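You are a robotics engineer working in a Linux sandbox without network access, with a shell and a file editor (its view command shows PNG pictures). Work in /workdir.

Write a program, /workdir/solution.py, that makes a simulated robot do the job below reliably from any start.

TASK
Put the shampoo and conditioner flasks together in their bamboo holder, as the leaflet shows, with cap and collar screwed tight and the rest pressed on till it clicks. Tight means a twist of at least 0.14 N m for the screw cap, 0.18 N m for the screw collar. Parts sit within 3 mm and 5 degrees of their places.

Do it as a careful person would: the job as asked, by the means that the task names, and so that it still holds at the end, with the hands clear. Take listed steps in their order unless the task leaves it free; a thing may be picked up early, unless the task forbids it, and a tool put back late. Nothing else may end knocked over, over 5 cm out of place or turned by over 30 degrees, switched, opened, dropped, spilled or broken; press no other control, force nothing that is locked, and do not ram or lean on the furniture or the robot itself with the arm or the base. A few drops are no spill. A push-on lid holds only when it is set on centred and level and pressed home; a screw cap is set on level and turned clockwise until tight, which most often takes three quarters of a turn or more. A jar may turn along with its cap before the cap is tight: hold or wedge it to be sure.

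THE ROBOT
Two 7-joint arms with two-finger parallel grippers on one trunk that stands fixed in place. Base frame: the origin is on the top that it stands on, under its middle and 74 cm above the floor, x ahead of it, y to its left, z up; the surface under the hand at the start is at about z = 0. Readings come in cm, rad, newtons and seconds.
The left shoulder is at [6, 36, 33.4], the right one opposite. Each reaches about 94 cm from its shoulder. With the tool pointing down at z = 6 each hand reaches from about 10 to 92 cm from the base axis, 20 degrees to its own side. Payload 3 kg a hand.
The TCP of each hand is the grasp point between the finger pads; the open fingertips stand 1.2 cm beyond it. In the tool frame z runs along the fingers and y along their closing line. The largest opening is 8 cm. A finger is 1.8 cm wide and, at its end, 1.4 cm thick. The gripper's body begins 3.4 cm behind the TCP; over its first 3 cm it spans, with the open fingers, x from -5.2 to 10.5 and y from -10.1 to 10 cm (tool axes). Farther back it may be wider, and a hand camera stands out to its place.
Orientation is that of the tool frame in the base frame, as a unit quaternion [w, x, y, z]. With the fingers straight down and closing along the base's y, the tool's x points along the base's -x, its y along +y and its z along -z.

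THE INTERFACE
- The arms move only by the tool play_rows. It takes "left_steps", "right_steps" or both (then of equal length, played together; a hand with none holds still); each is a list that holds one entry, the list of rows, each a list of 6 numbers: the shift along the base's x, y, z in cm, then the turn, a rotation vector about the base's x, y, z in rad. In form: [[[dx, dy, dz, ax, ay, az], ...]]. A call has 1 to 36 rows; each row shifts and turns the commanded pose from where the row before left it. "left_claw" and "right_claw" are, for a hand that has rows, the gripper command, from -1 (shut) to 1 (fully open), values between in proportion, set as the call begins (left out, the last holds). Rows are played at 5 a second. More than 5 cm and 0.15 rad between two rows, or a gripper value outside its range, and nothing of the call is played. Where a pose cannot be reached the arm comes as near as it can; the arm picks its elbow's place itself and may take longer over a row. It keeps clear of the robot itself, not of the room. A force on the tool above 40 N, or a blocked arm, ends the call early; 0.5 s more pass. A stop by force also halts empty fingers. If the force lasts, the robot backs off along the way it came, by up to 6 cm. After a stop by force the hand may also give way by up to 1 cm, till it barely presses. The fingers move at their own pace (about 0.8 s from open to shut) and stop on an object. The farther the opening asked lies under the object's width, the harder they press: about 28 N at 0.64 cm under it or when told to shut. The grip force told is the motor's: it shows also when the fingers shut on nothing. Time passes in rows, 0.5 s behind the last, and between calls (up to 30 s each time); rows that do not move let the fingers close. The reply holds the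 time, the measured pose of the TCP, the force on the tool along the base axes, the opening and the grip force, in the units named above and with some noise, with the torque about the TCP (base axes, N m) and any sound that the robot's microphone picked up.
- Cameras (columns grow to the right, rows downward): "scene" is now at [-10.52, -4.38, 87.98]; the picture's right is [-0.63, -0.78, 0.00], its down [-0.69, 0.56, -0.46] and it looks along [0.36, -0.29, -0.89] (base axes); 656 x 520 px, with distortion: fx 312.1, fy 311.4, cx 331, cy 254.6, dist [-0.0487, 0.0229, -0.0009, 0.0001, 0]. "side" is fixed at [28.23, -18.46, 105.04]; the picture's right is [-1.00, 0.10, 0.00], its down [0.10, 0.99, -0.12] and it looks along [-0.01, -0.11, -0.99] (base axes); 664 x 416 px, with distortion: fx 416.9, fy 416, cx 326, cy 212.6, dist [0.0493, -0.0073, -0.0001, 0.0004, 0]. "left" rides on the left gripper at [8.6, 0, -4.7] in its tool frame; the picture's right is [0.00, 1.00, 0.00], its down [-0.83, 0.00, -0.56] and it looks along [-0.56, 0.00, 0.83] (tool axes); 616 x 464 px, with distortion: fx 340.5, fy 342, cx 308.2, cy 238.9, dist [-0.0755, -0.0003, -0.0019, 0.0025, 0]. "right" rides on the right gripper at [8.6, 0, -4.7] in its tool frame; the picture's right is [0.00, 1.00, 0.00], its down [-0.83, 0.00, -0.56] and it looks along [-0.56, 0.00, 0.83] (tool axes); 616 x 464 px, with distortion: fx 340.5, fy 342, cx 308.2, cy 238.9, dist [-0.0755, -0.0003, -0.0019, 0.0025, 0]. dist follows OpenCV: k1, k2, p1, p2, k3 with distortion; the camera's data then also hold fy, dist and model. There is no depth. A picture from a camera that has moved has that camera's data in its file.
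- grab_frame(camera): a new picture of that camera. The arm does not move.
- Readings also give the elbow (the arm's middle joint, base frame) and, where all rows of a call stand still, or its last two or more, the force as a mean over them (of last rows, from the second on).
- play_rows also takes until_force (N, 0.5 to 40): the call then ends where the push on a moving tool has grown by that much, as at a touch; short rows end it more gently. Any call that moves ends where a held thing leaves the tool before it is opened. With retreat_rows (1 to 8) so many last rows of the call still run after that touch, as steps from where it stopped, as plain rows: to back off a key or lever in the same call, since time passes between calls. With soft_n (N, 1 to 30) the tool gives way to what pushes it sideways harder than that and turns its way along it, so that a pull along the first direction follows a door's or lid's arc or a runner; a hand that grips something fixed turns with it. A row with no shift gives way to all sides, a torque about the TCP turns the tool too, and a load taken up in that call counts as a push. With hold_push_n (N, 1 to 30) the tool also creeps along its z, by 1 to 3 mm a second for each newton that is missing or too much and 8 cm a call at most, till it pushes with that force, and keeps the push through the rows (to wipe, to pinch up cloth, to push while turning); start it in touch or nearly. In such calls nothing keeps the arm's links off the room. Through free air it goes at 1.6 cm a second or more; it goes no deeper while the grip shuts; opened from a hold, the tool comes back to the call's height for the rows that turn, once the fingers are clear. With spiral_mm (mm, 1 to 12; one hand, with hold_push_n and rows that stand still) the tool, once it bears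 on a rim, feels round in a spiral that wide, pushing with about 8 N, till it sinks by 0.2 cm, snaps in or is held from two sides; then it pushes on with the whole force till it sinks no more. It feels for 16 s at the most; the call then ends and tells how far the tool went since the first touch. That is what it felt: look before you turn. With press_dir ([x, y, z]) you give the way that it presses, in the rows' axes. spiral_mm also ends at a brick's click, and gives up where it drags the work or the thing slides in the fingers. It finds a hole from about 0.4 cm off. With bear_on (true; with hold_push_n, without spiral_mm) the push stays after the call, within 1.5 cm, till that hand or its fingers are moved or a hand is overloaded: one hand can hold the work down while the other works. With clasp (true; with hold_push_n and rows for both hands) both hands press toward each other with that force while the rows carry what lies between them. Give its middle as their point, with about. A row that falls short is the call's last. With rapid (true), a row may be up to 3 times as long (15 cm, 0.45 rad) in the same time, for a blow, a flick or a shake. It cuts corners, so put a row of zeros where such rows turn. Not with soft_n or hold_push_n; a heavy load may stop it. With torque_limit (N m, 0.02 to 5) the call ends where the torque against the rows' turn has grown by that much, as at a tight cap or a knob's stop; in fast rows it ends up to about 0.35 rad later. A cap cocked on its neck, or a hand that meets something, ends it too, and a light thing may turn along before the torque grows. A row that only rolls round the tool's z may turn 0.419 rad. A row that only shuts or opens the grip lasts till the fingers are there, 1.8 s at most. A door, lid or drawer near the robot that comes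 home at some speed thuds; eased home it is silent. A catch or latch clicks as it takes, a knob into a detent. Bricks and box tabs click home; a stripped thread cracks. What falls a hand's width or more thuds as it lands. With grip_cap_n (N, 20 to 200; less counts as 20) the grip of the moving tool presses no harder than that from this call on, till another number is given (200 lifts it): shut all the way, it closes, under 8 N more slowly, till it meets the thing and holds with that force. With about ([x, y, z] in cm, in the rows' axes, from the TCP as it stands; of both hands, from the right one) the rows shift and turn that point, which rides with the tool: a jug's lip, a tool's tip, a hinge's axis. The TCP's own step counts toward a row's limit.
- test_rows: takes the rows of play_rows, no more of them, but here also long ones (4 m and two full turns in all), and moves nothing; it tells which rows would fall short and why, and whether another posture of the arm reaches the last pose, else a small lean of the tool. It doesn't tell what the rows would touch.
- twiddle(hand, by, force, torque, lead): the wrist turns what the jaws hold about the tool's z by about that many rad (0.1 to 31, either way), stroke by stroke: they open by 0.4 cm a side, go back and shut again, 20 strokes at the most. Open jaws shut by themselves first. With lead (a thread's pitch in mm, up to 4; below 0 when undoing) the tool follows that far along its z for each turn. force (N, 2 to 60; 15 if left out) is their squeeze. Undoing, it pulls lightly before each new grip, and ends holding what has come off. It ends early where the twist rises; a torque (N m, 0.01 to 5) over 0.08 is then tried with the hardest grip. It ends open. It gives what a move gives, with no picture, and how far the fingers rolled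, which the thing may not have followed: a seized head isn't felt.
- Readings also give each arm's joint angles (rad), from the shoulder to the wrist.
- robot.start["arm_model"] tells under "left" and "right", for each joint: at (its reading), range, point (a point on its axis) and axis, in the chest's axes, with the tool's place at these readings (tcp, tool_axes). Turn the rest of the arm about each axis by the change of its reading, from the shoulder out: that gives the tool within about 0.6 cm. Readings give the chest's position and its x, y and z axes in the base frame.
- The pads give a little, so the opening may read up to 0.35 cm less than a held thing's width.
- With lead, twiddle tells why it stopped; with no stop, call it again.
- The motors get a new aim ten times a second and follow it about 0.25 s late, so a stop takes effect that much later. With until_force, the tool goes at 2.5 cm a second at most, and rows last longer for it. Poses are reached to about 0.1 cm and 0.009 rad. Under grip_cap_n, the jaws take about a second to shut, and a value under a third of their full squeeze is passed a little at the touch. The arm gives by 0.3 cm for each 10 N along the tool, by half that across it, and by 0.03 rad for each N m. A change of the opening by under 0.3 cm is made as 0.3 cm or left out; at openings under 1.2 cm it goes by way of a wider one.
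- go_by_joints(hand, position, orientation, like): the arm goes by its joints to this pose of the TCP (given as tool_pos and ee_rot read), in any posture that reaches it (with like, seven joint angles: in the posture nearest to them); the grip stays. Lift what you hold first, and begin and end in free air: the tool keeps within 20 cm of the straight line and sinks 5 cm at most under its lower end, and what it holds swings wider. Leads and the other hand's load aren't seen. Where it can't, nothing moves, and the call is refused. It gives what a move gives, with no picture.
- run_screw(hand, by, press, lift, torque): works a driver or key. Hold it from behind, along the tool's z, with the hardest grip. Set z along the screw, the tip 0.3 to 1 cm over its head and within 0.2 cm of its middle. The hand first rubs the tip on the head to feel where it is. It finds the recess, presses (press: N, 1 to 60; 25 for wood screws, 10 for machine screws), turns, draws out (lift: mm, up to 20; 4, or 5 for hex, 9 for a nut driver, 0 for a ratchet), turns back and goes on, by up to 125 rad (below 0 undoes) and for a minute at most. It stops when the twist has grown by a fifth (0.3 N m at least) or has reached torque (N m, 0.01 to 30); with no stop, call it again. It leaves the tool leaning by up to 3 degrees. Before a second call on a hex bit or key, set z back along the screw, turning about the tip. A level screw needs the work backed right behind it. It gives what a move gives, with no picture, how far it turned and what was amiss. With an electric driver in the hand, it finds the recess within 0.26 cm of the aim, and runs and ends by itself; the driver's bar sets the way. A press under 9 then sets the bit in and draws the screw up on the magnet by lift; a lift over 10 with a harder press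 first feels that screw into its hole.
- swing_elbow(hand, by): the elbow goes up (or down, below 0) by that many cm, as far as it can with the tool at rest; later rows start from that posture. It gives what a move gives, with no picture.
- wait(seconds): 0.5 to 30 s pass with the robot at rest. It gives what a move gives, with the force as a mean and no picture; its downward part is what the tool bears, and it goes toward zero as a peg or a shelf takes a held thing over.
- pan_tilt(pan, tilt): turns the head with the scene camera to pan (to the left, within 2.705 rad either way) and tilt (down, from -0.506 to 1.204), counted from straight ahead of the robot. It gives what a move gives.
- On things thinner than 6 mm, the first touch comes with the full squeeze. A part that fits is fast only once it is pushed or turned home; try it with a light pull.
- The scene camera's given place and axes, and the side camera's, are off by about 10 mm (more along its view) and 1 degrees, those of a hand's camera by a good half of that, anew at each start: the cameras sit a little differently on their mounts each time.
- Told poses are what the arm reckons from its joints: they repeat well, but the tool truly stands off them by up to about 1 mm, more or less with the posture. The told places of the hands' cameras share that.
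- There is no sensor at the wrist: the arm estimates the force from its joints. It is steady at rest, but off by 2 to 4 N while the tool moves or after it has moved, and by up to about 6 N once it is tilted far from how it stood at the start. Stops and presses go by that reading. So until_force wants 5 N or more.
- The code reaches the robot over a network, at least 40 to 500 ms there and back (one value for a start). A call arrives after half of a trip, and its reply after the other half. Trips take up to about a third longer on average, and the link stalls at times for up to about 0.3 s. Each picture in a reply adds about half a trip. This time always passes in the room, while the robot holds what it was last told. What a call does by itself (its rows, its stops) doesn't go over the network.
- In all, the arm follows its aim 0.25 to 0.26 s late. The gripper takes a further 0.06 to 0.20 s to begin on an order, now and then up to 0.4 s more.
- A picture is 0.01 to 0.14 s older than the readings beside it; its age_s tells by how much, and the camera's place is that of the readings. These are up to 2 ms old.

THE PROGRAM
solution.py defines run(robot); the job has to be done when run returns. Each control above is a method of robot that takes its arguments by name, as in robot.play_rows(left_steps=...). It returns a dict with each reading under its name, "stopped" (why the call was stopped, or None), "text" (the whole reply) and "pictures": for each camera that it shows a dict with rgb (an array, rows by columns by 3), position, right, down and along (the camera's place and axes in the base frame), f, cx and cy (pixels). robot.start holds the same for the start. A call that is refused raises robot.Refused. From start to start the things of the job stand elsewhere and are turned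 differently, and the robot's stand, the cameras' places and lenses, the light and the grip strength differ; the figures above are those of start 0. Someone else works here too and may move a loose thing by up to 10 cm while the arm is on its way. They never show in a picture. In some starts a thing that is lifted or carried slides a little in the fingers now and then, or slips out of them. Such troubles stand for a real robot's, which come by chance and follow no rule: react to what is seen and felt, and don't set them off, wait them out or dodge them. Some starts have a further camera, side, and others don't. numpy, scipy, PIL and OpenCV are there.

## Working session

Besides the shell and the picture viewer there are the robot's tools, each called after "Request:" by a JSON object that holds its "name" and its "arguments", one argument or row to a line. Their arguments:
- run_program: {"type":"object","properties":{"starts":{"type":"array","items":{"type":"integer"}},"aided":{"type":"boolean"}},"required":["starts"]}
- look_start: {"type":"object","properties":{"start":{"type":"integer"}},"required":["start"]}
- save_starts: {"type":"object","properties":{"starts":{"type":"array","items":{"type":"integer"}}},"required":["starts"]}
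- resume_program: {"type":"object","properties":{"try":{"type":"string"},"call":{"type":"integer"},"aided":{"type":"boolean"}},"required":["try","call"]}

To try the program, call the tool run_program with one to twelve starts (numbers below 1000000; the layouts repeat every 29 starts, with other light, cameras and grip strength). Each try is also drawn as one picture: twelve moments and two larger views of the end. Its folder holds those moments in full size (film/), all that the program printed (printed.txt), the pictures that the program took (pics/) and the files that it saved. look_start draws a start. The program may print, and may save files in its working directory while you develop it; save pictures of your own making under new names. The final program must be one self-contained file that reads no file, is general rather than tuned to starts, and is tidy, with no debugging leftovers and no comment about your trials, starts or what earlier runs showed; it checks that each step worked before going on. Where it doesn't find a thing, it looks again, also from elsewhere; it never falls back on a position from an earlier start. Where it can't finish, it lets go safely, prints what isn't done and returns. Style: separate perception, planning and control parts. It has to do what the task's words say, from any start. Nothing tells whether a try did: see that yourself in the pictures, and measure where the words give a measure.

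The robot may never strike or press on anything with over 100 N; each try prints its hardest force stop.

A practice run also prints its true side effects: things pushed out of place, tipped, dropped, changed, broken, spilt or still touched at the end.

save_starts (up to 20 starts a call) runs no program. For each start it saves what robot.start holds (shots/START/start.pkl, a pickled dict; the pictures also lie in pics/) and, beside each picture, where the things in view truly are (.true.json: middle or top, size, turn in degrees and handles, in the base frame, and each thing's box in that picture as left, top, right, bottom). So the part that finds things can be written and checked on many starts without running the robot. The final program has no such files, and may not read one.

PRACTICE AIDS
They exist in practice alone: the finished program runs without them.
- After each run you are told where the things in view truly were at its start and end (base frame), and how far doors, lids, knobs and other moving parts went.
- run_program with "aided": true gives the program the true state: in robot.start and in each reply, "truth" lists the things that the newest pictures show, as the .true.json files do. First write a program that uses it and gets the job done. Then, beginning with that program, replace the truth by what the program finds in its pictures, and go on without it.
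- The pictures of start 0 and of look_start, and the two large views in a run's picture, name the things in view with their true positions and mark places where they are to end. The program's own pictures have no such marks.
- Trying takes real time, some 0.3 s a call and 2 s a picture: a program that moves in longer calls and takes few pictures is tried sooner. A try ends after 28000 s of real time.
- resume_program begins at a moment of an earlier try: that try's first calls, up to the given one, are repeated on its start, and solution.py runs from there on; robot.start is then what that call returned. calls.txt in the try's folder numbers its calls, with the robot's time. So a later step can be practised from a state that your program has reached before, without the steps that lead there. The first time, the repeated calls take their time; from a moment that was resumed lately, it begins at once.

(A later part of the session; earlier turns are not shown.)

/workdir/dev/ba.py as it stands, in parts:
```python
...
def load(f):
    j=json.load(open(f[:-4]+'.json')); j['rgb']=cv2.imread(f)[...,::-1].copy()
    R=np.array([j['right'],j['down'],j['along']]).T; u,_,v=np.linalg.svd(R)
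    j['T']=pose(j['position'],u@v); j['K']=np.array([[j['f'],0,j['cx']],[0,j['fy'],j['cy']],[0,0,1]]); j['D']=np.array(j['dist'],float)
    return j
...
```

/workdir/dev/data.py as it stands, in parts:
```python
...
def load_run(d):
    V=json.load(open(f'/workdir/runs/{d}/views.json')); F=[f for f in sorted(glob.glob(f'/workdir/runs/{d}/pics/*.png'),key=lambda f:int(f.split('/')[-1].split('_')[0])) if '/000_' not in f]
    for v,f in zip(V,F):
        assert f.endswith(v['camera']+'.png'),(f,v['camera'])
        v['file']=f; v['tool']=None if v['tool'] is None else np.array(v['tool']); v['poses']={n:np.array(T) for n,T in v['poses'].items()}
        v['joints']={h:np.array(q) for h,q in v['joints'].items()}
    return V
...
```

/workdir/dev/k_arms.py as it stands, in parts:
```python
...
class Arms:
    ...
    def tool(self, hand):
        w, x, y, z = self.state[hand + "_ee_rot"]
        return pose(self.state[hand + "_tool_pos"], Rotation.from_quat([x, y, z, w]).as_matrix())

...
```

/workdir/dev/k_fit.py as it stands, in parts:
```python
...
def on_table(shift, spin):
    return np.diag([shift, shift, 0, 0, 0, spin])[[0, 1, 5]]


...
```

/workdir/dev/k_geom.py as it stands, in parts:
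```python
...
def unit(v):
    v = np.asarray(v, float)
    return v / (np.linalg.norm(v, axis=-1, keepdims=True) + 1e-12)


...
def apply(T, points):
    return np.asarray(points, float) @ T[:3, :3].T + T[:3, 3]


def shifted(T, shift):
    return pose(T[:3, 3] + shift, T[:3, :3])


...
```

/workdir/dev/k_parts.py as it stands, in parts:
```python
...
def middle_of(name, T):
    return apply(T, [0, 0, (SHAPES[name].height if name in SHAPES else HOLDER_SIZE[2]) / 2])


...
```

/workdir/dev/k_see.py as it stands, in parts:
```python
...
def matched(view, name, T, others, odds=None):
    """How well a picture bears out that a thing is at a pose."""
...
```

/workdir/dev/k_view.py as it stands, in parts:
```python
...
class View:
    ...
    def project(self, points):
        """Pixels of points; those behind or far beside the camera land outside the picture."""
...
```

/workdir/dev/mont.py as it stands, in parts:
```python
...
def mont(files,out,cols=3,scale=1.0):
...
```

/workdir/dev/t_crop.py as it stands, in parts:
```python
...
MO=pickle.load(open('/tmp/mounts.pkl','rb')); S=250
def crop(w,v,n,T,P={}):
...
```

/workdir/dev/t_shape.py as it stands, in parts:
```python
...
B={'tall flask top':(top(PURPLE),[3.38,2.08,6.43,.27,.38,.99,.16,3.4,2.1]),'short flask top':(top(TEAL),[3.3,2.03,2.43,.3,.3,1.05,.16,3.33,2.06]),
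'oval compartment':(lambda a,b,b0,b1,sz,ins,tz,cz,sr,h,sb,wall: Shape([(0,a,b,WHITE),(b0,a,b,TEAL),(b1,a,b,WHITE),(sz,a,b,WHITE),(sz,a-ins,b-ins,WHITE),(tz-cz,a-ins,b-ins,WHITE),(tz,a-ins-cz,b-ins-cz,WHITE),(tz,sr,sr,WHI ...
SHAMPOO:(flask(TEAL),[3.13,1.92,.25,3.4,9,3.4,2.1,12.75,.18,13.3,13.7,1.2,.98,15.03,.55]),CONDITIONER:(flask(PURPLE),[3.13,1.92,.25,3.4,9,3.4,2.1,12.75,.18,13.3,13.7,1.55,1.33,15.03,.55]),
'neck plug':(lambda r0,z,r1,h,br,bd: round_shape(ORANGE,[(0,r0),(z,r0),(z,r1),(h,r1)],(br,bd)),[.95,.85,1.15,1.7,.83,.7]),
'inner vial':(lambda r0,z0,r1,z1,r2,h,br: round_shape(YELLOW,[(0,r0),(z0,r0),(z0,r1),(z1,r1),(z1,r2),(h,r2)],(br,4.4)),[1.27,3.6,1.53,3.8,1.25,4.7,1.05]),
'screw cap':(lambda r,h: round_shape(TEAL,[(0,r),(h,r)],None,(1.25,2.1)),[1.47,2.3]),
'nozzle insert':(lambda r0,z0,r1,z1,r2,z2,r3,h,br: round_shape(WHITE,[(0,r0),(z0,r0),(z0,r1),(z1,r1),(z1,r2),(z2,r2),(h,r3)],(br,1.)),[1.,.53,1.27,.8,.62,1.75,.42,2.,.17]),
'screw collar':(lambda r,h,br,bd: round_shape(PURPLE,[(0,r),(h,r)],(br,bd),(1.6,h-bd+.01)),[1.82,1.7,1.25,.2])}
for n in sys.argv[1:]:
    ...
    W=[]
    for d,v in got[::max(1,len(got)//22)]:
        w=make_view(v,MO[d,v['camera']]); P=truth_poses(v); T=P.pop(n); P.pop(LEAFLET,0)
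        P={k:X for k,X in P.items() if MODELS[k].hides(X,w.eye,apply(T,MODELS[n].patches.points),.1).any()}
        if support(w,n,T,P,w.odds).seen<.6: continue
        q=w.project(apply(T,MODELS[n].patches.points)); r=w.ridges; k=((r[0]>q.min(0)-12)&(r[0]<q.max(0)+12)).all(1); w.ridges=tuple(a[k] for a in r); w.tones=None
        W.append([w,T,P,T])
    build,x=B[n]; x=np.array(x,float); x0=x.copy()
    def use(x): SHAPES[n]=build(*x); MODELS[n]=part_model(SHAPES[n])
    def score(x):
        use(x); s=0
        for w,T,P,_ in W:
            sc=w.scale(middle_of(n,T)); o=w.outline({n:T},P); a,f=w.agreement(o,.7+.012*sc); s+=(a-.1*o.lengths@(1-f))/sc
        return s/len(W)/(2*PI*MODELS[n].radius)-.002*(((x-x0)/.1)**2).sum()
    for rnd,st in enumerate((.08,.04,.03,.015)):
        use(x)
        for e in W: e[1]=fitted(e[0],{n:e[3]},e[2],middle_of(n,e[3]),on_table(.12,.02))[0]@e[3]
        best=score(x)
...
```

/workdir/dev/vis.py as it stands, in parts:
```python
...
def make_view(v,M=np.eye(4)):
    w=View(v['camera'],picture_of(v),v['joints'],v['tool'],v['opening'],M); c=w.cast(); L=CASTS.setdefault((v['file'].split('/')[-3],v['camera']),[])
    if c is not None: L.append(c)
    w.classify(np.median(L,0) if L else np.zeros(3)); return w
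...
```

```bash
cd /workdir && cat > /tmp/b.py <<'EOF'
__name__='x'; exec(open('/workdir/dev/t_crop.py').read())
R=pickle.load(open('/tmp/ask0.pkl','rb'))+pickle.load(open('/tmp/ask1.pkl','rb')); ims=[]
for k,n,idx in(('held','neck plug',(0,2,4)),('held','inner vial',(0,2,9)),('held','nozzle insert',(0,2,4)),('rise','screw collar',(0,1,2)),('held','oval compartment',(0,3,6))):
    A=[r for r in R if r[:2]==(k,n)]
    for r in [A[i] for i in idx]:
        v=load_run(r[2])[r[3]]; w=make_view(v,MO[r[2],v['camera']]); ims.append(crop(w,v,n,r[10]))
mont(ims,'/tmp/m1.png',3,1)
EOF
python3 /tmp/b.py
```

```text
(no output)
```

View /tmp/m1.png

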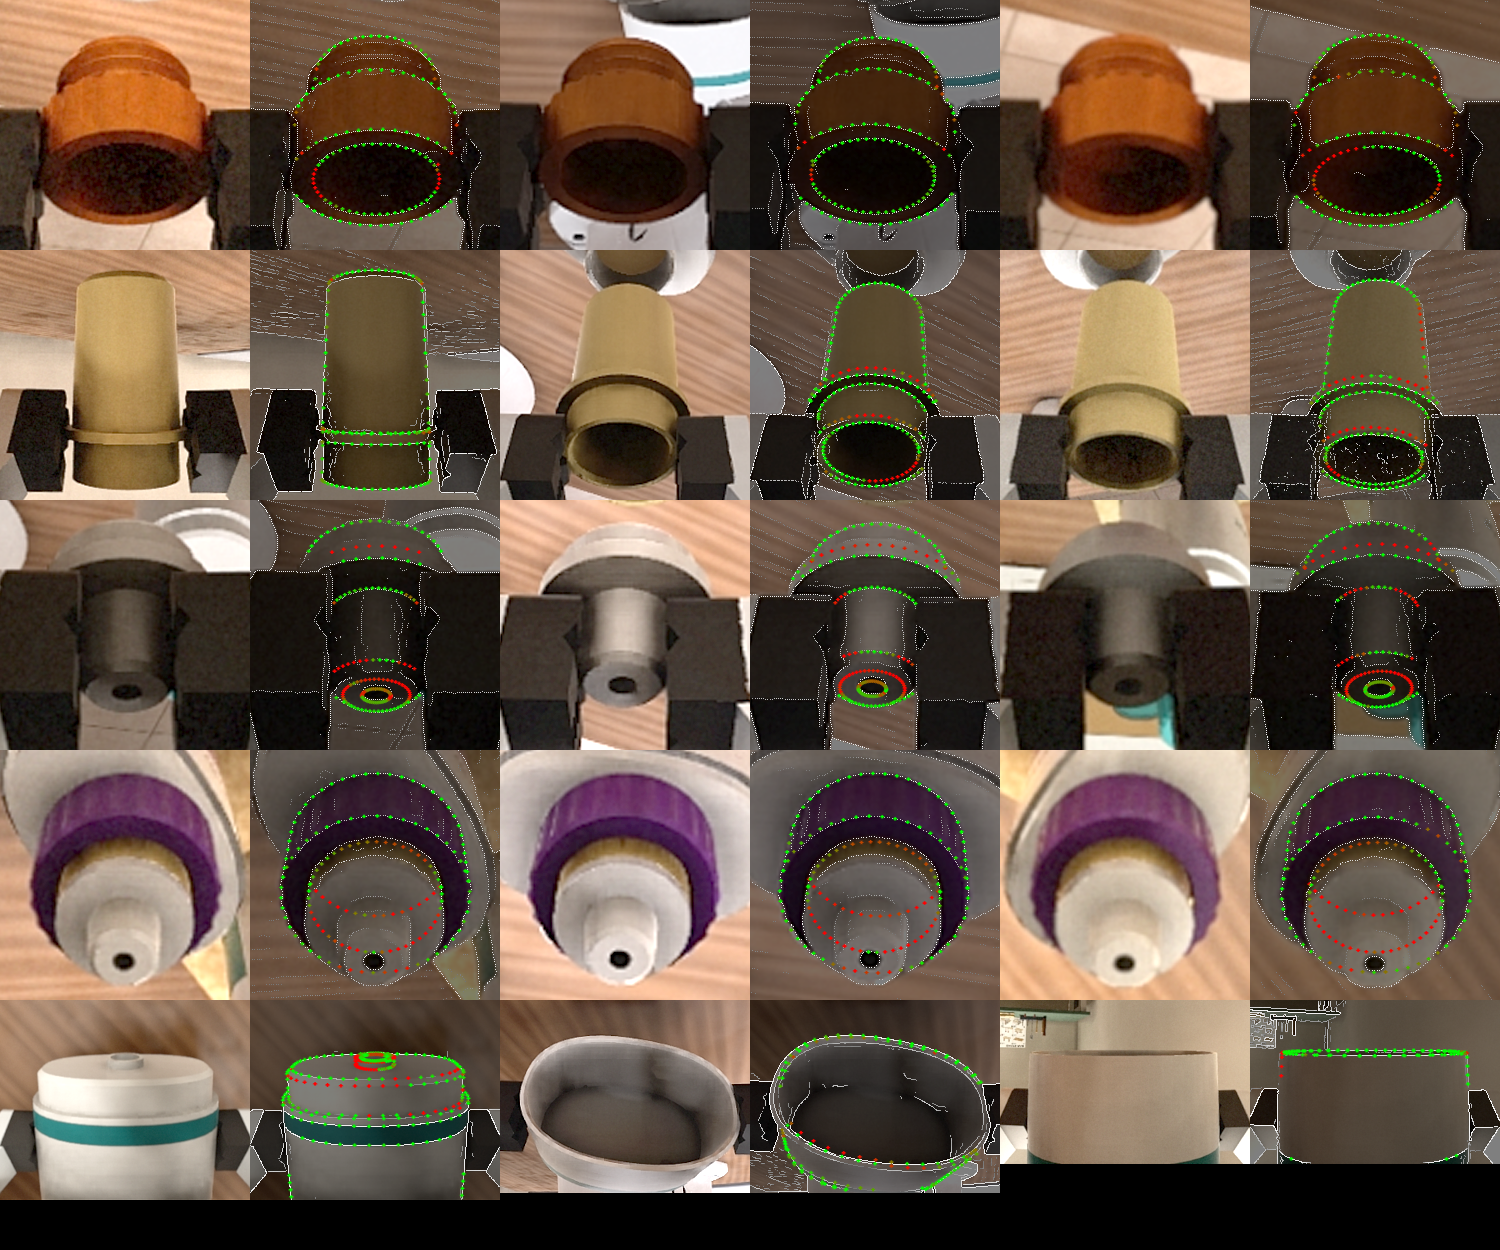

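```bash
cd /workdir && python3 - <<'EOF'
p='/workdir/dev/t_shape.py'; s=open(p).read()
s=s.replace("if support(w,n,T,P,w.odds).seen<.6: continue","if matched(w,n,T,P).seen<.6: continue")
s=s.replace("got[::max(1,len(got)//22)]","got[::max(1,len(got)//12)]").replace("W.append([w,T,P,T])","W.append([w,T,P,T,on_table(.12,.02)])")
s=s.replace("    build,x=B[n]","""    for r in [r for k in(0,1) for r in pickle.load(open(f'/tmp/ask{k}.pkl','rb')) if r[:2]==('held',n)]:
        v=load_run(r[2])[r[3]]; w=make_view(v,MO[r[2],v['camera']]); T=shifted(r[10],np.array(v['truth'][n]['centre'])-middle_of(n,r[10]))
        q=w.project(apply(T,MODELS[n].patches.points)); rr=w.ridges; k=((rr[0]>q.min(0)-12)&(rr[0]<q.max(0)+12)).all(1); w.ridges=tuple(a[k] for a in rr); w.tones=None
        x_,y_,z_=w.tool[:3,:3].T; ray=unit(middle_of(n,T)-w.eye); ac=np.cross(ray,y_)
        W.append([w,T,{},T,np.array([[*.1*ac,0,0,0],[*.08*y_,0,0,0],[*.002*ray,0,0,0],[0,0,0,*.01*y_]])])
    build,x=B[n]""")
s=s.replace("middle_of(n,e[3]),on_table(.12,.02))","middle_of(n,e[3]),e[4])").replace("for w,T,P,_ in W","for w,T,P,_,_ in W")
s=s.replace("[.95,.85,1.15,1.7,.83,.7]","[.9,.8,1.11,1.67,.8,.7]").replace("[1.27,3.6,1.53,3.8,1.25,4.7,1.05]","[1.26,3.6,1.52,3.8,1.25,4.66,1.03]")
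s=s.replace("[1.,.53,1.27,.8,.62,1.75,.42,2.,.17]","[1.02,.55,1.27,.8,.62,1.78,.48,1.95,.18]").replace("[1.82,1.7,1.25,.2]","[1.81,1.7,1.3,.2]").replace("[1.47,2.3]","[1.47,2.27]")
s=s.replace("enumerate((.08,.04,.03,.015))","enumerate((.05,.04,.025,.02,.01))")
open(p,'w').write(s)
EOF
time (python3 dev/t_shape.py 'neck plug' 'screw cap' 'nozzle insert' > /tmp/s1.txt 2>&1 & python3 dev/t_shape.py 'inner vial' 'screw collar' > /tmp/s2.txt 2>&1; wait); cat /tmp/s1.txt /tmp/s2.txt
```

```text
neck plug 23 0.904 1.01 
   [0.9  0.8  1.11 1.67 0.8  0.7 ] 
   [0.87  0.805 1.125 1.67  0.835 0.7  ]
screw cap 19 0.773 0.773 
   [1.47 2.27] 
   [1.47 2.27]
nozzle insert 22 0.788 0.852 
   [1.02 0.55 1.27 0.8  0.62 1.78 0.48 1.95 0.18] 
   [1.02  0.52  1.27  0.8   0.62  1.795 0.51  1.9   0.18 ]
inner vial 25 0.781 0.805 
   [1.26 3.6  1.52 3.8  1.25 4.66 1.03] 
   [1.285 3.58  1.53  3.8   1.26  4.625 1.03 ]
screw collar 17 1.158 1.174 
   [1.81 1.7  1.3  0.2 ] 
   [1.8   1.7   1.285 0.2  ]
real	0m25.100s
user	0m43.621s
sys	0m0.910s
```

```bash
cd /workdir && for d in 015_start1 015_start11 015_start15 015_start22 015_start35 015_start67 014_start4 014_start28; do echo $d; grep "in hand" runs/$d/printed.txt | sed -E 's/ +in hand //; s/(flask|screw|neck|inner|oval) //; s/ +/ /g' | tr '\n' ';' | cut -c1-900; echo; done
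```

```text
015_start1
shampoo [-0.01 -0.02 -0.02] 0 0;conditioner [-0.02 -0.01 -0.03] 0 0;plug [ 0. -0.02 0.1 ] 0 0;vial [ 0.03 -0.03 -0. ] 0 0;vial [-0.02 -0.05 -0.03] 1 0;cap [-0.03 -0.03 0.05] 0 0;cap [ 0.05 -0.03 0.09] 0 0;nozzle insert [-0.45 0. 0.05] 1 0;nozzle insert [-0.04 -0.07 0.04] 1 0;collar [0.11 0.02 0.04] 1 1;compartment [-0.09 -0. -0.06] 90 90;compartment [0.01 0.04 0.05] 0 0;compartment [0.05 0.01 0.01] 0 0;tall top [-0.01 0.04 -0.02] 1 0;short top [ 0.01 0.04 -0.03] 1 0;

015_start11
tall top [ 0.07 -0.07 -0.01] 90 90;shampoo [-0.2 0.03 0.02] 0 0;conditioner [-0.12 0.01 -0.07] 0 0;plug [-0.14 0.05 0.02] 0 0;vial [0.08 0.08 0.2 ] 0 0;vial [-0.01 -0.06 0.06] 0 0;cap [ 0.04 -0.01 -0.09] 0 0;nozzle insert [0.15 0.04 0.07] 0 0;nozzle insert [ 0.09 0.02 -0.02] 0 0;collar [-0.08 -0.08 -0.05] 0 0;compartment [ 0.02 0.13 -0.05] 3 3;compartment [0.04 0.06 0.08] 0 0;tall top [ 0.14 -0.01 -0.04] 6 6;tall top [-0.09 -0.01 -0.03] 0 0;short top [-0.04 -0.03 0.05] 1 0;

015_start15
short top [-0.04 0.09 0.02] 0 0;shampoo [0. 0.11 0. ] 0 0;conditioner [ 0.01 -0.14 -0.01] 0 0;plug [-0.06 -0.02 -0.04] 0 0;plug [0.04 0.07 0.07] 0 0;vial [0. 0.1 0.28] 0 0;cap [0.16 0.02 0.06] 1 0;nozzle insert [0.19 0.06 0.07] 0 0;nozzle insert [-0.01 0.03 -0.07] 0 0;collar [ 0.01 -0.1 -0.07] 2 0;collar [0.02 0.05 0.11] 0 0;compartment [-0.48 -0.28 0.13] 90 90;compartment [ 0.07 -0. -0. ] 0 0;

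015_start22
shampoo [ 0.03 0.01 -0.09] 0 0;conditioner [-0.04 -0.06 0.03] 0 0;vial [-0.05 -0.04 0.05] 0 0;plug [ 0.08 -0.03 0.1 ] 32 33;plug [ 0.09 -0. 0.02] 0 0;vial [ 0.02 -0.01 0. ] 1 0;vial [ 0.15 0.06 -0.09] 4 0;cap [-0.08 -0.03 -0.1 ] 0 0;nozzle insert [-0.11 -0. 0.09] 0 0;

015_start35
shampoo [ 0.09 -0.05 0.01] 0 0;conditioner [-0.01 0.03 -0.06] 0 0;plug [ 0.04 -0. 0.07] 0 0;vial [-0.05 -0.02 -0.09] 1 0;vial [-0.1 0.06 -0.06] 0 0;cap [ 0.12 -0.03 -0.01] 0 0;nozzle insert [0. 0.01 0.06] 0 0;collar [-0.09 0.04 -0.14] 0 0;collar [0.03 0. 0.11] 0 0;compartment [ 0.01 0.09 -0.05] 89 90;compartment [ 0.01 -0.02 -0.08] 0 0;tall top [ 0.03 0.04 -0.03] 90 90;tall top [-0.02 -0.04 0.07] 0 0;short top [-0.11 0.03 0.06] 0 0;

015_start67
shampoo [-0.04 -0.02 0.77] 1 0;conditioner [ 0.05 -0. -0.05] 0 0;plug [-0.1 0.02 0.03] 1 0;vial [-0.02 0.05 -0.04] 0 0;vial [ 0.11 0.02 -0.06] 0 0;

014_start4
shampoo [-0.06 0.02 -0.01] 0 0;conditioner [-0.04 -0.05 -0.02] 0 0;plug [-0.1 -0.01 0.04] 0 0;vial [ 0.04 -0. 0.1 ] 0 0;vial [ 0. -0.03 0.05] 0 0;cap [ 0.04 -0.05 0.03] 0 0;nozzle insert [ 0.02 0.31 -0.1 ] 5 0;nozzle insert [ 0.04 -0.04 0.05] 4 0;collar [-0.06 0.04 0.04] 0 0;compartment [ 0.06 0.01 -0.01] 0 0;tall top [-0.01 -0.03 -0. ] 0 0;short top [-0.01 0. -0.02] 0 0;

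014_start28
conditioner [-0.02 0.01 -0.04] 0 0;shampoo [-0.01 -0. -0.07] 89 89;shampoo [-0.14 0.02 -0.09] 89 89;shampoo [0.07 0. 0.01] 179 0;shampoo [-0.06 -0.02 0.07] 179 0;shampoo [ 0.05 -0. -0. ] 179 1;shampoo [-3.04 0.04 0.32] 178 0;shampoo [0.02 0.04 0.29] 103 104;shampoo [0.12 0.02 0.03] 178 0;shampoo [-0.07 0.09 0.02] 178 0;shampoo [ 0.06 -0.05 0.02] 178 0;shampoo [ 0.07 -0.07 -0.27] 175 0;shampoo [-0.1 0.05 0.02] 104 104;shampoo [-0. 0. -0.04] 178 0;shampoo [ 0.03 -0.05 -0. ] 178 0;shampoo [0.02 0.05 0.17] 180 0;
```

```bash
cd /workdir/dev; ls -la; wc -l k_*.py x_*.py; cat build.sh; cat k_geom.py k_parts.py
```

```text
total 336
drwxr-xr-x 2 agent agent  4096 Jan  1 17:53 .
drwxr-xr-x 7 agent agent  4096 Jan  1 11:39 ..
-rw-r--r-- 1 agent agent  1915 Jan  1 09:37 ba.py
-rw-r--r-- 1 agent agent   393 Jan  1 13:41 build.sh
-rw-r--r-- 1 agent agent   629 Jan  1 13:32 d2.py
-rw-r--r-- 1 agent agent   827 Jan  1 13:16 d3.py
-rw-r--r-- 1 agent agent   718 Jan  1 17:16 data.py
-rw-r--r-- 1 agent agent  1365 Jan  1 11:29 diag.py
-rw-r--r-- 1 agent agent  1203 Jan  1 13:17 draw.py
-rw-r--r-- 1 agent agent  4316 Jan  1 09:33 explore2.py
-rw-r--r-- 1 agent agent  1757 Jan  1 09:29 explore_base.py
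-rw-r--r-- 1 agent agent  4684 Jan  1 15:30 fake.py
-rw-r--r-- 1 agent agent   337 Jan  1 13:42 fakeall.sh
-rw-r--r-- 1 agent agent  1158 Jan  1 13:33 feas.py
-rw-r--r-- 1 agent agent   169 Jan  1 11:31 feas.sh
-rw-r--r-- 1 agent agent  4931 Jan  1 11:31 k_arm.py
-rw-r--r-- 1 agent agent  5140 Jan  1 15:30 k_arms.py
-rw-r--r-- 1 agent agent 11656 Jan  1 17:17 k_coll.py
-rw-r--r-- 1 agent agent  8513 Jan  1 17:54 k_eyes.py
-rw-r--r-- 1 agent agent  6269 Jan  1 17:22 k_fit.py
-rw-r--r-- 1 agent agent  1882 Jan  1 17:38 k_geom.py
-rw-r--r-- 1 agent agent 20161 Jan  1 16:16 k_job.py
-rw-r--r-- 1 agent agent  7959 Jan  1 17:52 k_model.py
-rw-r--r-- 1 agent agent  9138 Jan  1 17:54 k_parts.py
-rw-r--r-- 1 agent agent 26545 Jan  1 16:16 k_plan.py
-rw-r--r-- 1 agent agent  8091 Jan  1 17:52 k_see.py
-rw-r--r-- 1 agent agent 13838 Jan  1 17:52 k_view.py
-rw-r--r-- 1 agent agent  2553 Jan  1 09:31 kin0.py
-rw-r--r-- 1 agent agent   698 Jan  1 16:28 lib.py
-rw-r--r-- 1 agent agent  1219 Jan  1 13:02 mast.py
-rw-r--r-- 1 agent agent   749 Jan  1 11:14 mont.py
-rw-r--r-- 1 agent agent  1061 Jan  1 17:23 p_col.py
-rw-r--r-- 1 agent agent  1112 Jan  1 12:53 probe_an.py
-rw-r--r-- 1 agent agent  1217 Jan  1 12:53 probe_an2.py
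-rw-r--r-- 1 agent agent  1105 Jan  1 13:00 probe_an3.py
-rw-r--r-- 1 agent agent  2374 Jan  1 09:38 rect.py
-rw-r--r-- 1 agent agent  2238 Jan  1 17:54 t_ask.py
-rw-r--r-- 1 agent agent   855 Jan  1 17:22 t_cal.py
-rw-r--r-- 1 agent agent  2001 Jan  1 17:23 t_col.py
-rw-r--r-- 1 agent agent  1553 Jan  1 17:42 t_crop.py
-rw-r--r-- 1 agent agent   662 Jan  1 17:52 t_det.py
-rw-r--r-- 1 agent agent  1714 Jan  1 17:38 t_det2.py
-rw-r--r-- 1 agent agent   966 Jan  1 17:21 t_pad.py
-rw-r--r-- 1 agent agent  4486 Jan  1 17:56 t_shape.py
-rw-r--r-- 1 agent agent   935 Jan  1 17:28 t_sup.py
-rw-r--r-- 1 agent agent  1298 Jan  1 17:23 train.py
-rw-r--r-- 1 agent agent  2510 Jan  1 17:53 vis.py
-rw-r--r-- 1 agent agent   986 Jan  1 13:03 why.py
-rw-r--r-- 1 agent agent  3164 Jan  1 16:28 x_eyes.py
-rw-r--r-- 1 agent agent  2558 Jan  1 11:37 x_geo.py
-rw-r--r-- 1 agent agent  2822 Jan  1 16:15 x_log.py
-rw-r--r-- 1 agent agent  3134 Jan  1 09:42 x_phys.py
-rw-r--r-- 1 agent agent  2729 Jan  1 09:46 x_phys2.py
-rw-r--r-- 1 agent agent  4212 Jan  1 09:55 x_phys3.py
-rw-r--r-- 1 agent agent  1969 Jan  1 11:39 x_probe.py
-rw-r--r-- 1 agent agent  3604 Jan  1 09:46 x_rig.py
   110 k_arm.py
   120 k_arms.py
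   237 k_coll.py
   151 k_eyes.py
   113 k_fit.py
    84 k_geom.py
   450 k_job.py
   145 k_model.py
   188 k_parts.py
   456 k_plan.py
   139 k_see.py
   214 k_view.py
    51 x_eyes.py
    35 x_geo.py
    50 x_log.py
    40 x_phys.py
    35 x_phys2.py
    54 x_phys3.py
    28 x_probe.py
    69 x_rig.py
  2769 total
cd /workdir/dev
case $1 in
aided) cat k_geom.py k_parts.py k_arm.py k_coll.py k_plan.py x_eyes.py k_arms.py k_job.py x_log.py > ../solution.py;;
dev) cat k_head.py k_geom.py k_parts.py k_arm.py k_coll.py k_see.py k_plan.py k_arms.py k_job.py x_log.py > ../solution.py;;
final) cat k_head.py k_geom.py k_parts.py k_arm.py k_coll.py k_see.py k_plan.py k_arms.py k_job.py > ../solution.py;;
esac
import contextlib
import copy
import functools
import math
import re
from collections import namedtuple

import cv2
import numpy as np
from scipy.ndimage import map_coordinates
from scipy.spatial import KDTree
from scipy.spatial.transform import Rotation

PI = math.pi
UP = np.array([0.0, 0.0, 1.0])
HANDS = ("left", "right")


# --------------------------------------------------------------------------
# Geometry (cm, rad; a pose is a 4 x 4 matrix)
# --------------------------------------------------------------------------

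def unit(v):
    v = np.asarray(v, float)
    return v / (np.linalg.norm(v, axis=-1, keepdims=True) + 1e-12)


def pose(position=(0, 0, 0), rotation=None):
    T = np.eye(4)
    T[:3, 3] = position
    if rotation is not None:
        T[:3, :3] = rotation
    return T


def turn(rotvec):
    return Rotation.from_rotvec(rotvec).as_matrix()


def rotvec_of(R):
    return Rotation.from_matrix(R).as_rotvec()


def yawed(angle):
    return turn([0, 0, angle])


def inverse(T):
    return pose(-T[:3, :3].T @ T[:3, 3], T[:3, :3].T)


def apply(T, points):
    return np.asarray(points, float) @ T[:3, :3].T + T[:3, 3]


def shifted(T, shift):
    return pose(T[:3, 3] + shift, T[:3, :3])


def backed(T, distance):
    """The tool pose T drawn back along its own z."""
    return shifted(T, -distance * T[:3, 2])


def pose_gap(A, B):
    """Shift and turn (base axes) that take pose A to pose B."""
    return np.r_[B[:3, 3] - A[:3, 3], rotvec_of(B[:3, :3] @ A[:3, :3].T)]


def stepped(T, gap):
    return pose(T[:3, 3] + gap[:3], turn(gap[3:]) @ T[:3, :3])


def tilt_of(T):
    return math.acos(np.clip(T[2, 2], -1, 1))


def heading_of(T):
    return math.atan2(T[1, 0], T[0, 0])


def tool_down(heading):
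    """Tool orientation with the fingers down and the camera looking along heading."""
    return yawed(heading) @ np.diag([-1.0, 1.0, -1.0])


# --------------------------------------------------------------------------
# The kit: shapes, and the leaflet's steps. A thing's origin is the middle of
# its foot, z runs up its axis and x along its longer side.
# --------------------------------------------------------------------------

WHITE, TEAL, PURPLE, ORANGE, YELLOW, BAMBOO, WOOD, SHADE = range(8)
OVAL_POWER = 2.5


Rest = namedtuple("Rest", "tilt least most pose")     # a part that leans by least to most settles in this pose


class Shape:
    """A round or oval body: rings (z, half length, half width, colour above) up its outside, and its bores."""

    def __init__(self, rings, top_bore=None, foot_bore=None, label_gap=0.0):
        self.rings = np.array(rings, float)
        self.top_bore, self.foot_bore, self.label_gap = top_bore, foot_bore, label_gap
        self.height = self.rings[-1, 0]
        self.length, self.width = 2 * self.rings[:, 1].max(), 2 * self.rings[:, 2].max()
        self.round = self.length == self.width
        self.hull = np.vstack([ring_points(*ring[:3], np.arange(24) * PI / 12) for ring in self.rings])
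        self.rests = self.find_rests()

    def find_rests(self):
        """The ways the body can stand or lie on the table, from upright to upside down."""
        z, a, b = self.rings[:, :3].T
        bulk = np.diff(z) * (a[1:] + a[:-1]) * (b[1:] + b[:-1])
        weight = bulk @ (z[1:] + z[:-1]) / 2 / bulk.sum()
        tilts = np.radians(np.arange(181))
        level = (np.outer(np.sin(tilts), b) + np.outer(np.cos(tilts), weight - z)).max(1)
        crests = [0] + [k for k in range(1, 180) if level[k] == level[max(0, k - 8):k + 9].max()] + [180]
        rests = []
        for first, last in zip(crests, crests[1:]):
            tilt = tilts[first + level[first:last + 1].argmin()]
            rests.append(Rest(tilt, tilts[first], tilts[last], self.grounded(turn([tilt, 0, 0]))))
        return rests

    def grounded(self, R):
        """The pose, turned by R, in which the body touches the table with its middle over the origin."""
        return pose([*(-R[:2, 2] * self.height / 2), -(self.hull @ R[2]).min()], R)

    def rest_for(self, T):
        return next(rest for rest in self.rests if tilt_of(T) <= rest.most)


def ring_points(z, a, b, angles):
    """Points on a circle, or on an oval that is a little fuller than an ellipse."""
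    power = 2 if a == b else OVAL_POWER
    c, s = np.cos(angles), np.sin(angles)
    scale = (np.abs(c) ** power + np.abs(s) ** power) ** (-1 / power)
    return np.c_[a * c * scale, b * s * scale, np.full(len(angles), z)]


def round_shape(colour, rings, top_bore=None, foot_bore=None):
    bores = [bore and (bore[0], bore[0], bore[1]) for bore in (top_bore, foot_bore)]
    return Shape([(z, radius, radius, colour) for z, radius in rings], *bores)


def flask_shape(colour, neck, bore):
    return Shape([(0, 2.93, 1.72, WHITE), (0.25, 3.13, 1.92, WHITE), (3.4, 3.2, 1.97, colour), (9.0, 3.32, 2.05, WHITE),
                  (12.75, 3.4, 2.1, WHITE), (12.75, 3.21, 1.91, WHITE), (13.3, 3.21, 1.91, WHITE),
                  (13.65, neck, neck, WHITE), (15.02, neck, neck, WHITE)], (bore, bore, 3.0), label_gap=0.55)


def top_shape(colour, a, b, height, seam, chamfer):
    return Shape([(0, a, b, colour), (seam - 0.04, a, b, SHADE), (seam + 0.04, a, b, colour), (height - 0.29, a, b, colour),
                  (height, a - chamfer, b - chamfer, colour)], foot_bore=(a - 0.16, b - 0.16, height - 0.4))


HOLDER, LEAFLET, SHAMPOO, CONDITIONER = "flask holder", "leaflet", "shampoo flask", "conditioner flask"
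HOLDER_SIZE = np.array([21.0, 9.0, 4.2])
LEAFLET_SIZE = (42.0, 29.7)
LEAFLET_SHEET = pose([0, -9.65, 0], turn([-0.47, 0, 0]))     # the sheet rises along z from its lower edge

SHAPES = {
    SHAMPOO: flask_shape(TEAL, 1.2, 0.98),
    CONDITIONER: flask_shape(PURPLE, 1.54, 1.33),
    "neck plug": round_shape(ORANGE, [(0, 0.88), (0.8, 0.88), (0.8, 1.115), (1.7, 1.115)], (0.815, 0.7)),
    "inner vial": round_shape(YELLOW, [(0, 1.26), (3.6, 1.26), (3.6, 1.52), (3.8, 1.52), (3.8, 1.25), (4.66, 1.25)],
                              (1.035, 4.4)),
    "screw cap": round_shape(TEAL, [(0, 1.47), (2.27, 1.47)], None, (1.25, 2.1)),
    "nozzle insert": round_shape(WHITE, [(0, 1.0), (0.62, 1.0), (0.62, 1.27), (0.8, 1.27), (0.8, 0.62), (1.8, 0.62),
                                         (1.94, 0.42)], (0.18, 1.0)),
    "screw collar": round_shape(PURPLE, [(0, 1.81), (1.7, 1.81)], (1.28, 0.2), (1.6, 1.51)),
    "oval compartment": Shape([(0, 3.4, 2.1, WHITE), (3.17, 3.4, 2.1, TEAL), (3.8, 3.4, 2.1, WHITE), (4.05, 3.4, 2.1, WHITE),
                               (4.05, 3.2, 1.9, WHITE), (5.0, 3.2, 1.9, WHITE), (5.16, 3.03, 1.73, WHITE),
                               (5.16, 0.71, 0.71, WHITE), (5.42, 0.71, 0.71, WHITE)], (0.5, 0.5, 1.0), (3.3, 2.0, 3.8)),
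    "tall flask top": top_shape(PURPLE, 3.39, 2.08, 6.43, 5.44, 0.39),
    "short flask top": top_shape(TEAL, 3.3, 2.02, 2.43, 1.34, 0.3),
}

# base and seat: where the part ends; grip: height of the TCP on it; twist: torque to screw it with
Step = namedtuple("Step", "name base seat fixing grip twist", defaults=(None,))
STEPS = [
    Step(SHAMPOO, HOLDER, (-5.2, 0.45, 1.3), "set", 12.2),
    Step(CONDITIONER, HOLDER, (5.2, 0.45, 1.3), "set", 12.2),
    Step("neck plug", SHAMPOO, (0, 0, 14.2), "press", 2.15),
    Step("inner vial", CONDITIONER, (0, 0, 11.5), "press", 5.15),
    Step("screw cap", SHAMPOO, (0, 0, 13.9), "screw", 2.0, 0.20),
    Step("nozzle insert", CONDITIONER, (0, 0, 15.6), "press", 2.1),
    Step("screw collar", CONDITIONER, (0, 0, 13.9), "screw", 1.6, 0.25),
    Step("oval compartment", SHAMPOO, (0, 0, 12.75), "press", 2.8),
    Step("tall flask top", CONDITIONER, (0, 0, 12.75), "press", 4.2),
    Step("short flask top", SHAMPOO, (0, 0, 16.8), "press", 1.7),
]


def step_of(name):
    return next(step for step in STEPS if step.name == name)


def likenesses(shape):
    """The turns about its axis after which a part looks the same."""
    return [pose(rotation=yawed(a)) for a in (np.arange(24) * PI / 12 if shape.round else (0, PI))]


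def nearest_likeness(shape, T, wanted):
    """Pose T of a part, turned about its axis to the likeness nearest to the wanted pose."""
    R = T[:3, :3].T @ wanted[:3, :3]
    angle = math.atan2(R[1, 0] - R[0, 1], R[0, 0] + R[1, 1])
    return T @ pose(rotation=yawed(angle if shape.round else PI * round(angle / PI)))


def middle_of(name, T):
    return apply(T, [0, 0, (SHAPES[name].height if name in SHAPES else HOLDER_SIZE[2]) / 2])


def apart(name, A, B):
    """How far a thing's points lie apart, roughly, between two of its poses."""
    A = nearest_likeness(SHAPES[name], A, B) if name in SHAPES else A
    return np.linalg.norm(middle_of(name, A) - middle_of(name, B)) + 3 * np.linalg.norm(pose_gap(A, B)[3:])


class World:
    """What is known of the things: their poses, how far off these may be, and which parts sit on which."""

    def __init__(self):
        self.poses, self.doubts, self.bases, self.lost, self.table_marks = {}, {}, {}, set(), []

    def carried_by(self, name):
        """The parts that move along with a thing."""
        on_it = [part for part, base in self.bases.items() if base == name]
        return on_it + [upper for part in on_it for upper in self.carried_by(part)]

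    def put(self, name, T, doubt=0.5):
        if name in self.poses:
            change = T @ inverse(self.poses[name])
            for part in self.carried_by(name):
                self.poses[part] = change @ self.poses[part]
        self.poses[name], self.doubts[name] = T, doubt
        self.lost.discard(name)
        self.table_marks.append(T[:2, 3])

    def fix(self, step, T=None):
        """Notes that a step's part now sits on its base."""
        self.poses[step.name] = self.seat(step) if T is None else T
        self.bases[step.name] = step.base

    def lose(self, name, near=None):
        """Notes that a thing is no longer where it was; near is a pose to search from."""
        self.lost.add(name)
        self.bases.pop(name, None)
        if near is not None:
            self.poses[name] = pose(near[:3, 3] * [1, 1, 0])

    def missing(self, held=None):
        names = [HOLDER, LEAFLET] + [step.name for step in STEPS]
        return [name for name in names if name != held and (name in self.lost or name not in self.poses)]

    def loose(self):
        """The steps whose parts lie at known places on the table."""
        return [step for step in STEPS if step.name in self.poses and step.name not in self.bases]

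    def seat(self, step):
        return self.poses[step.base] @ pose(step.seat)

    def stack(self, step):
        """The things that a step's part is put into or over."""
        return [HOLDER] if step.base == HOLDER else [step.base] + self.carried_by(step.base)

    def free_height(self, step):
        """How far above its seat a part is clear of them."""
        tops = [2 * middle_of(name, self.poses[name])[2] - self.poses[name][2, 3]
                for name in self.stack(step) if name != step.name]
        return max(tops) - self.seat(step)[2, 3]
```

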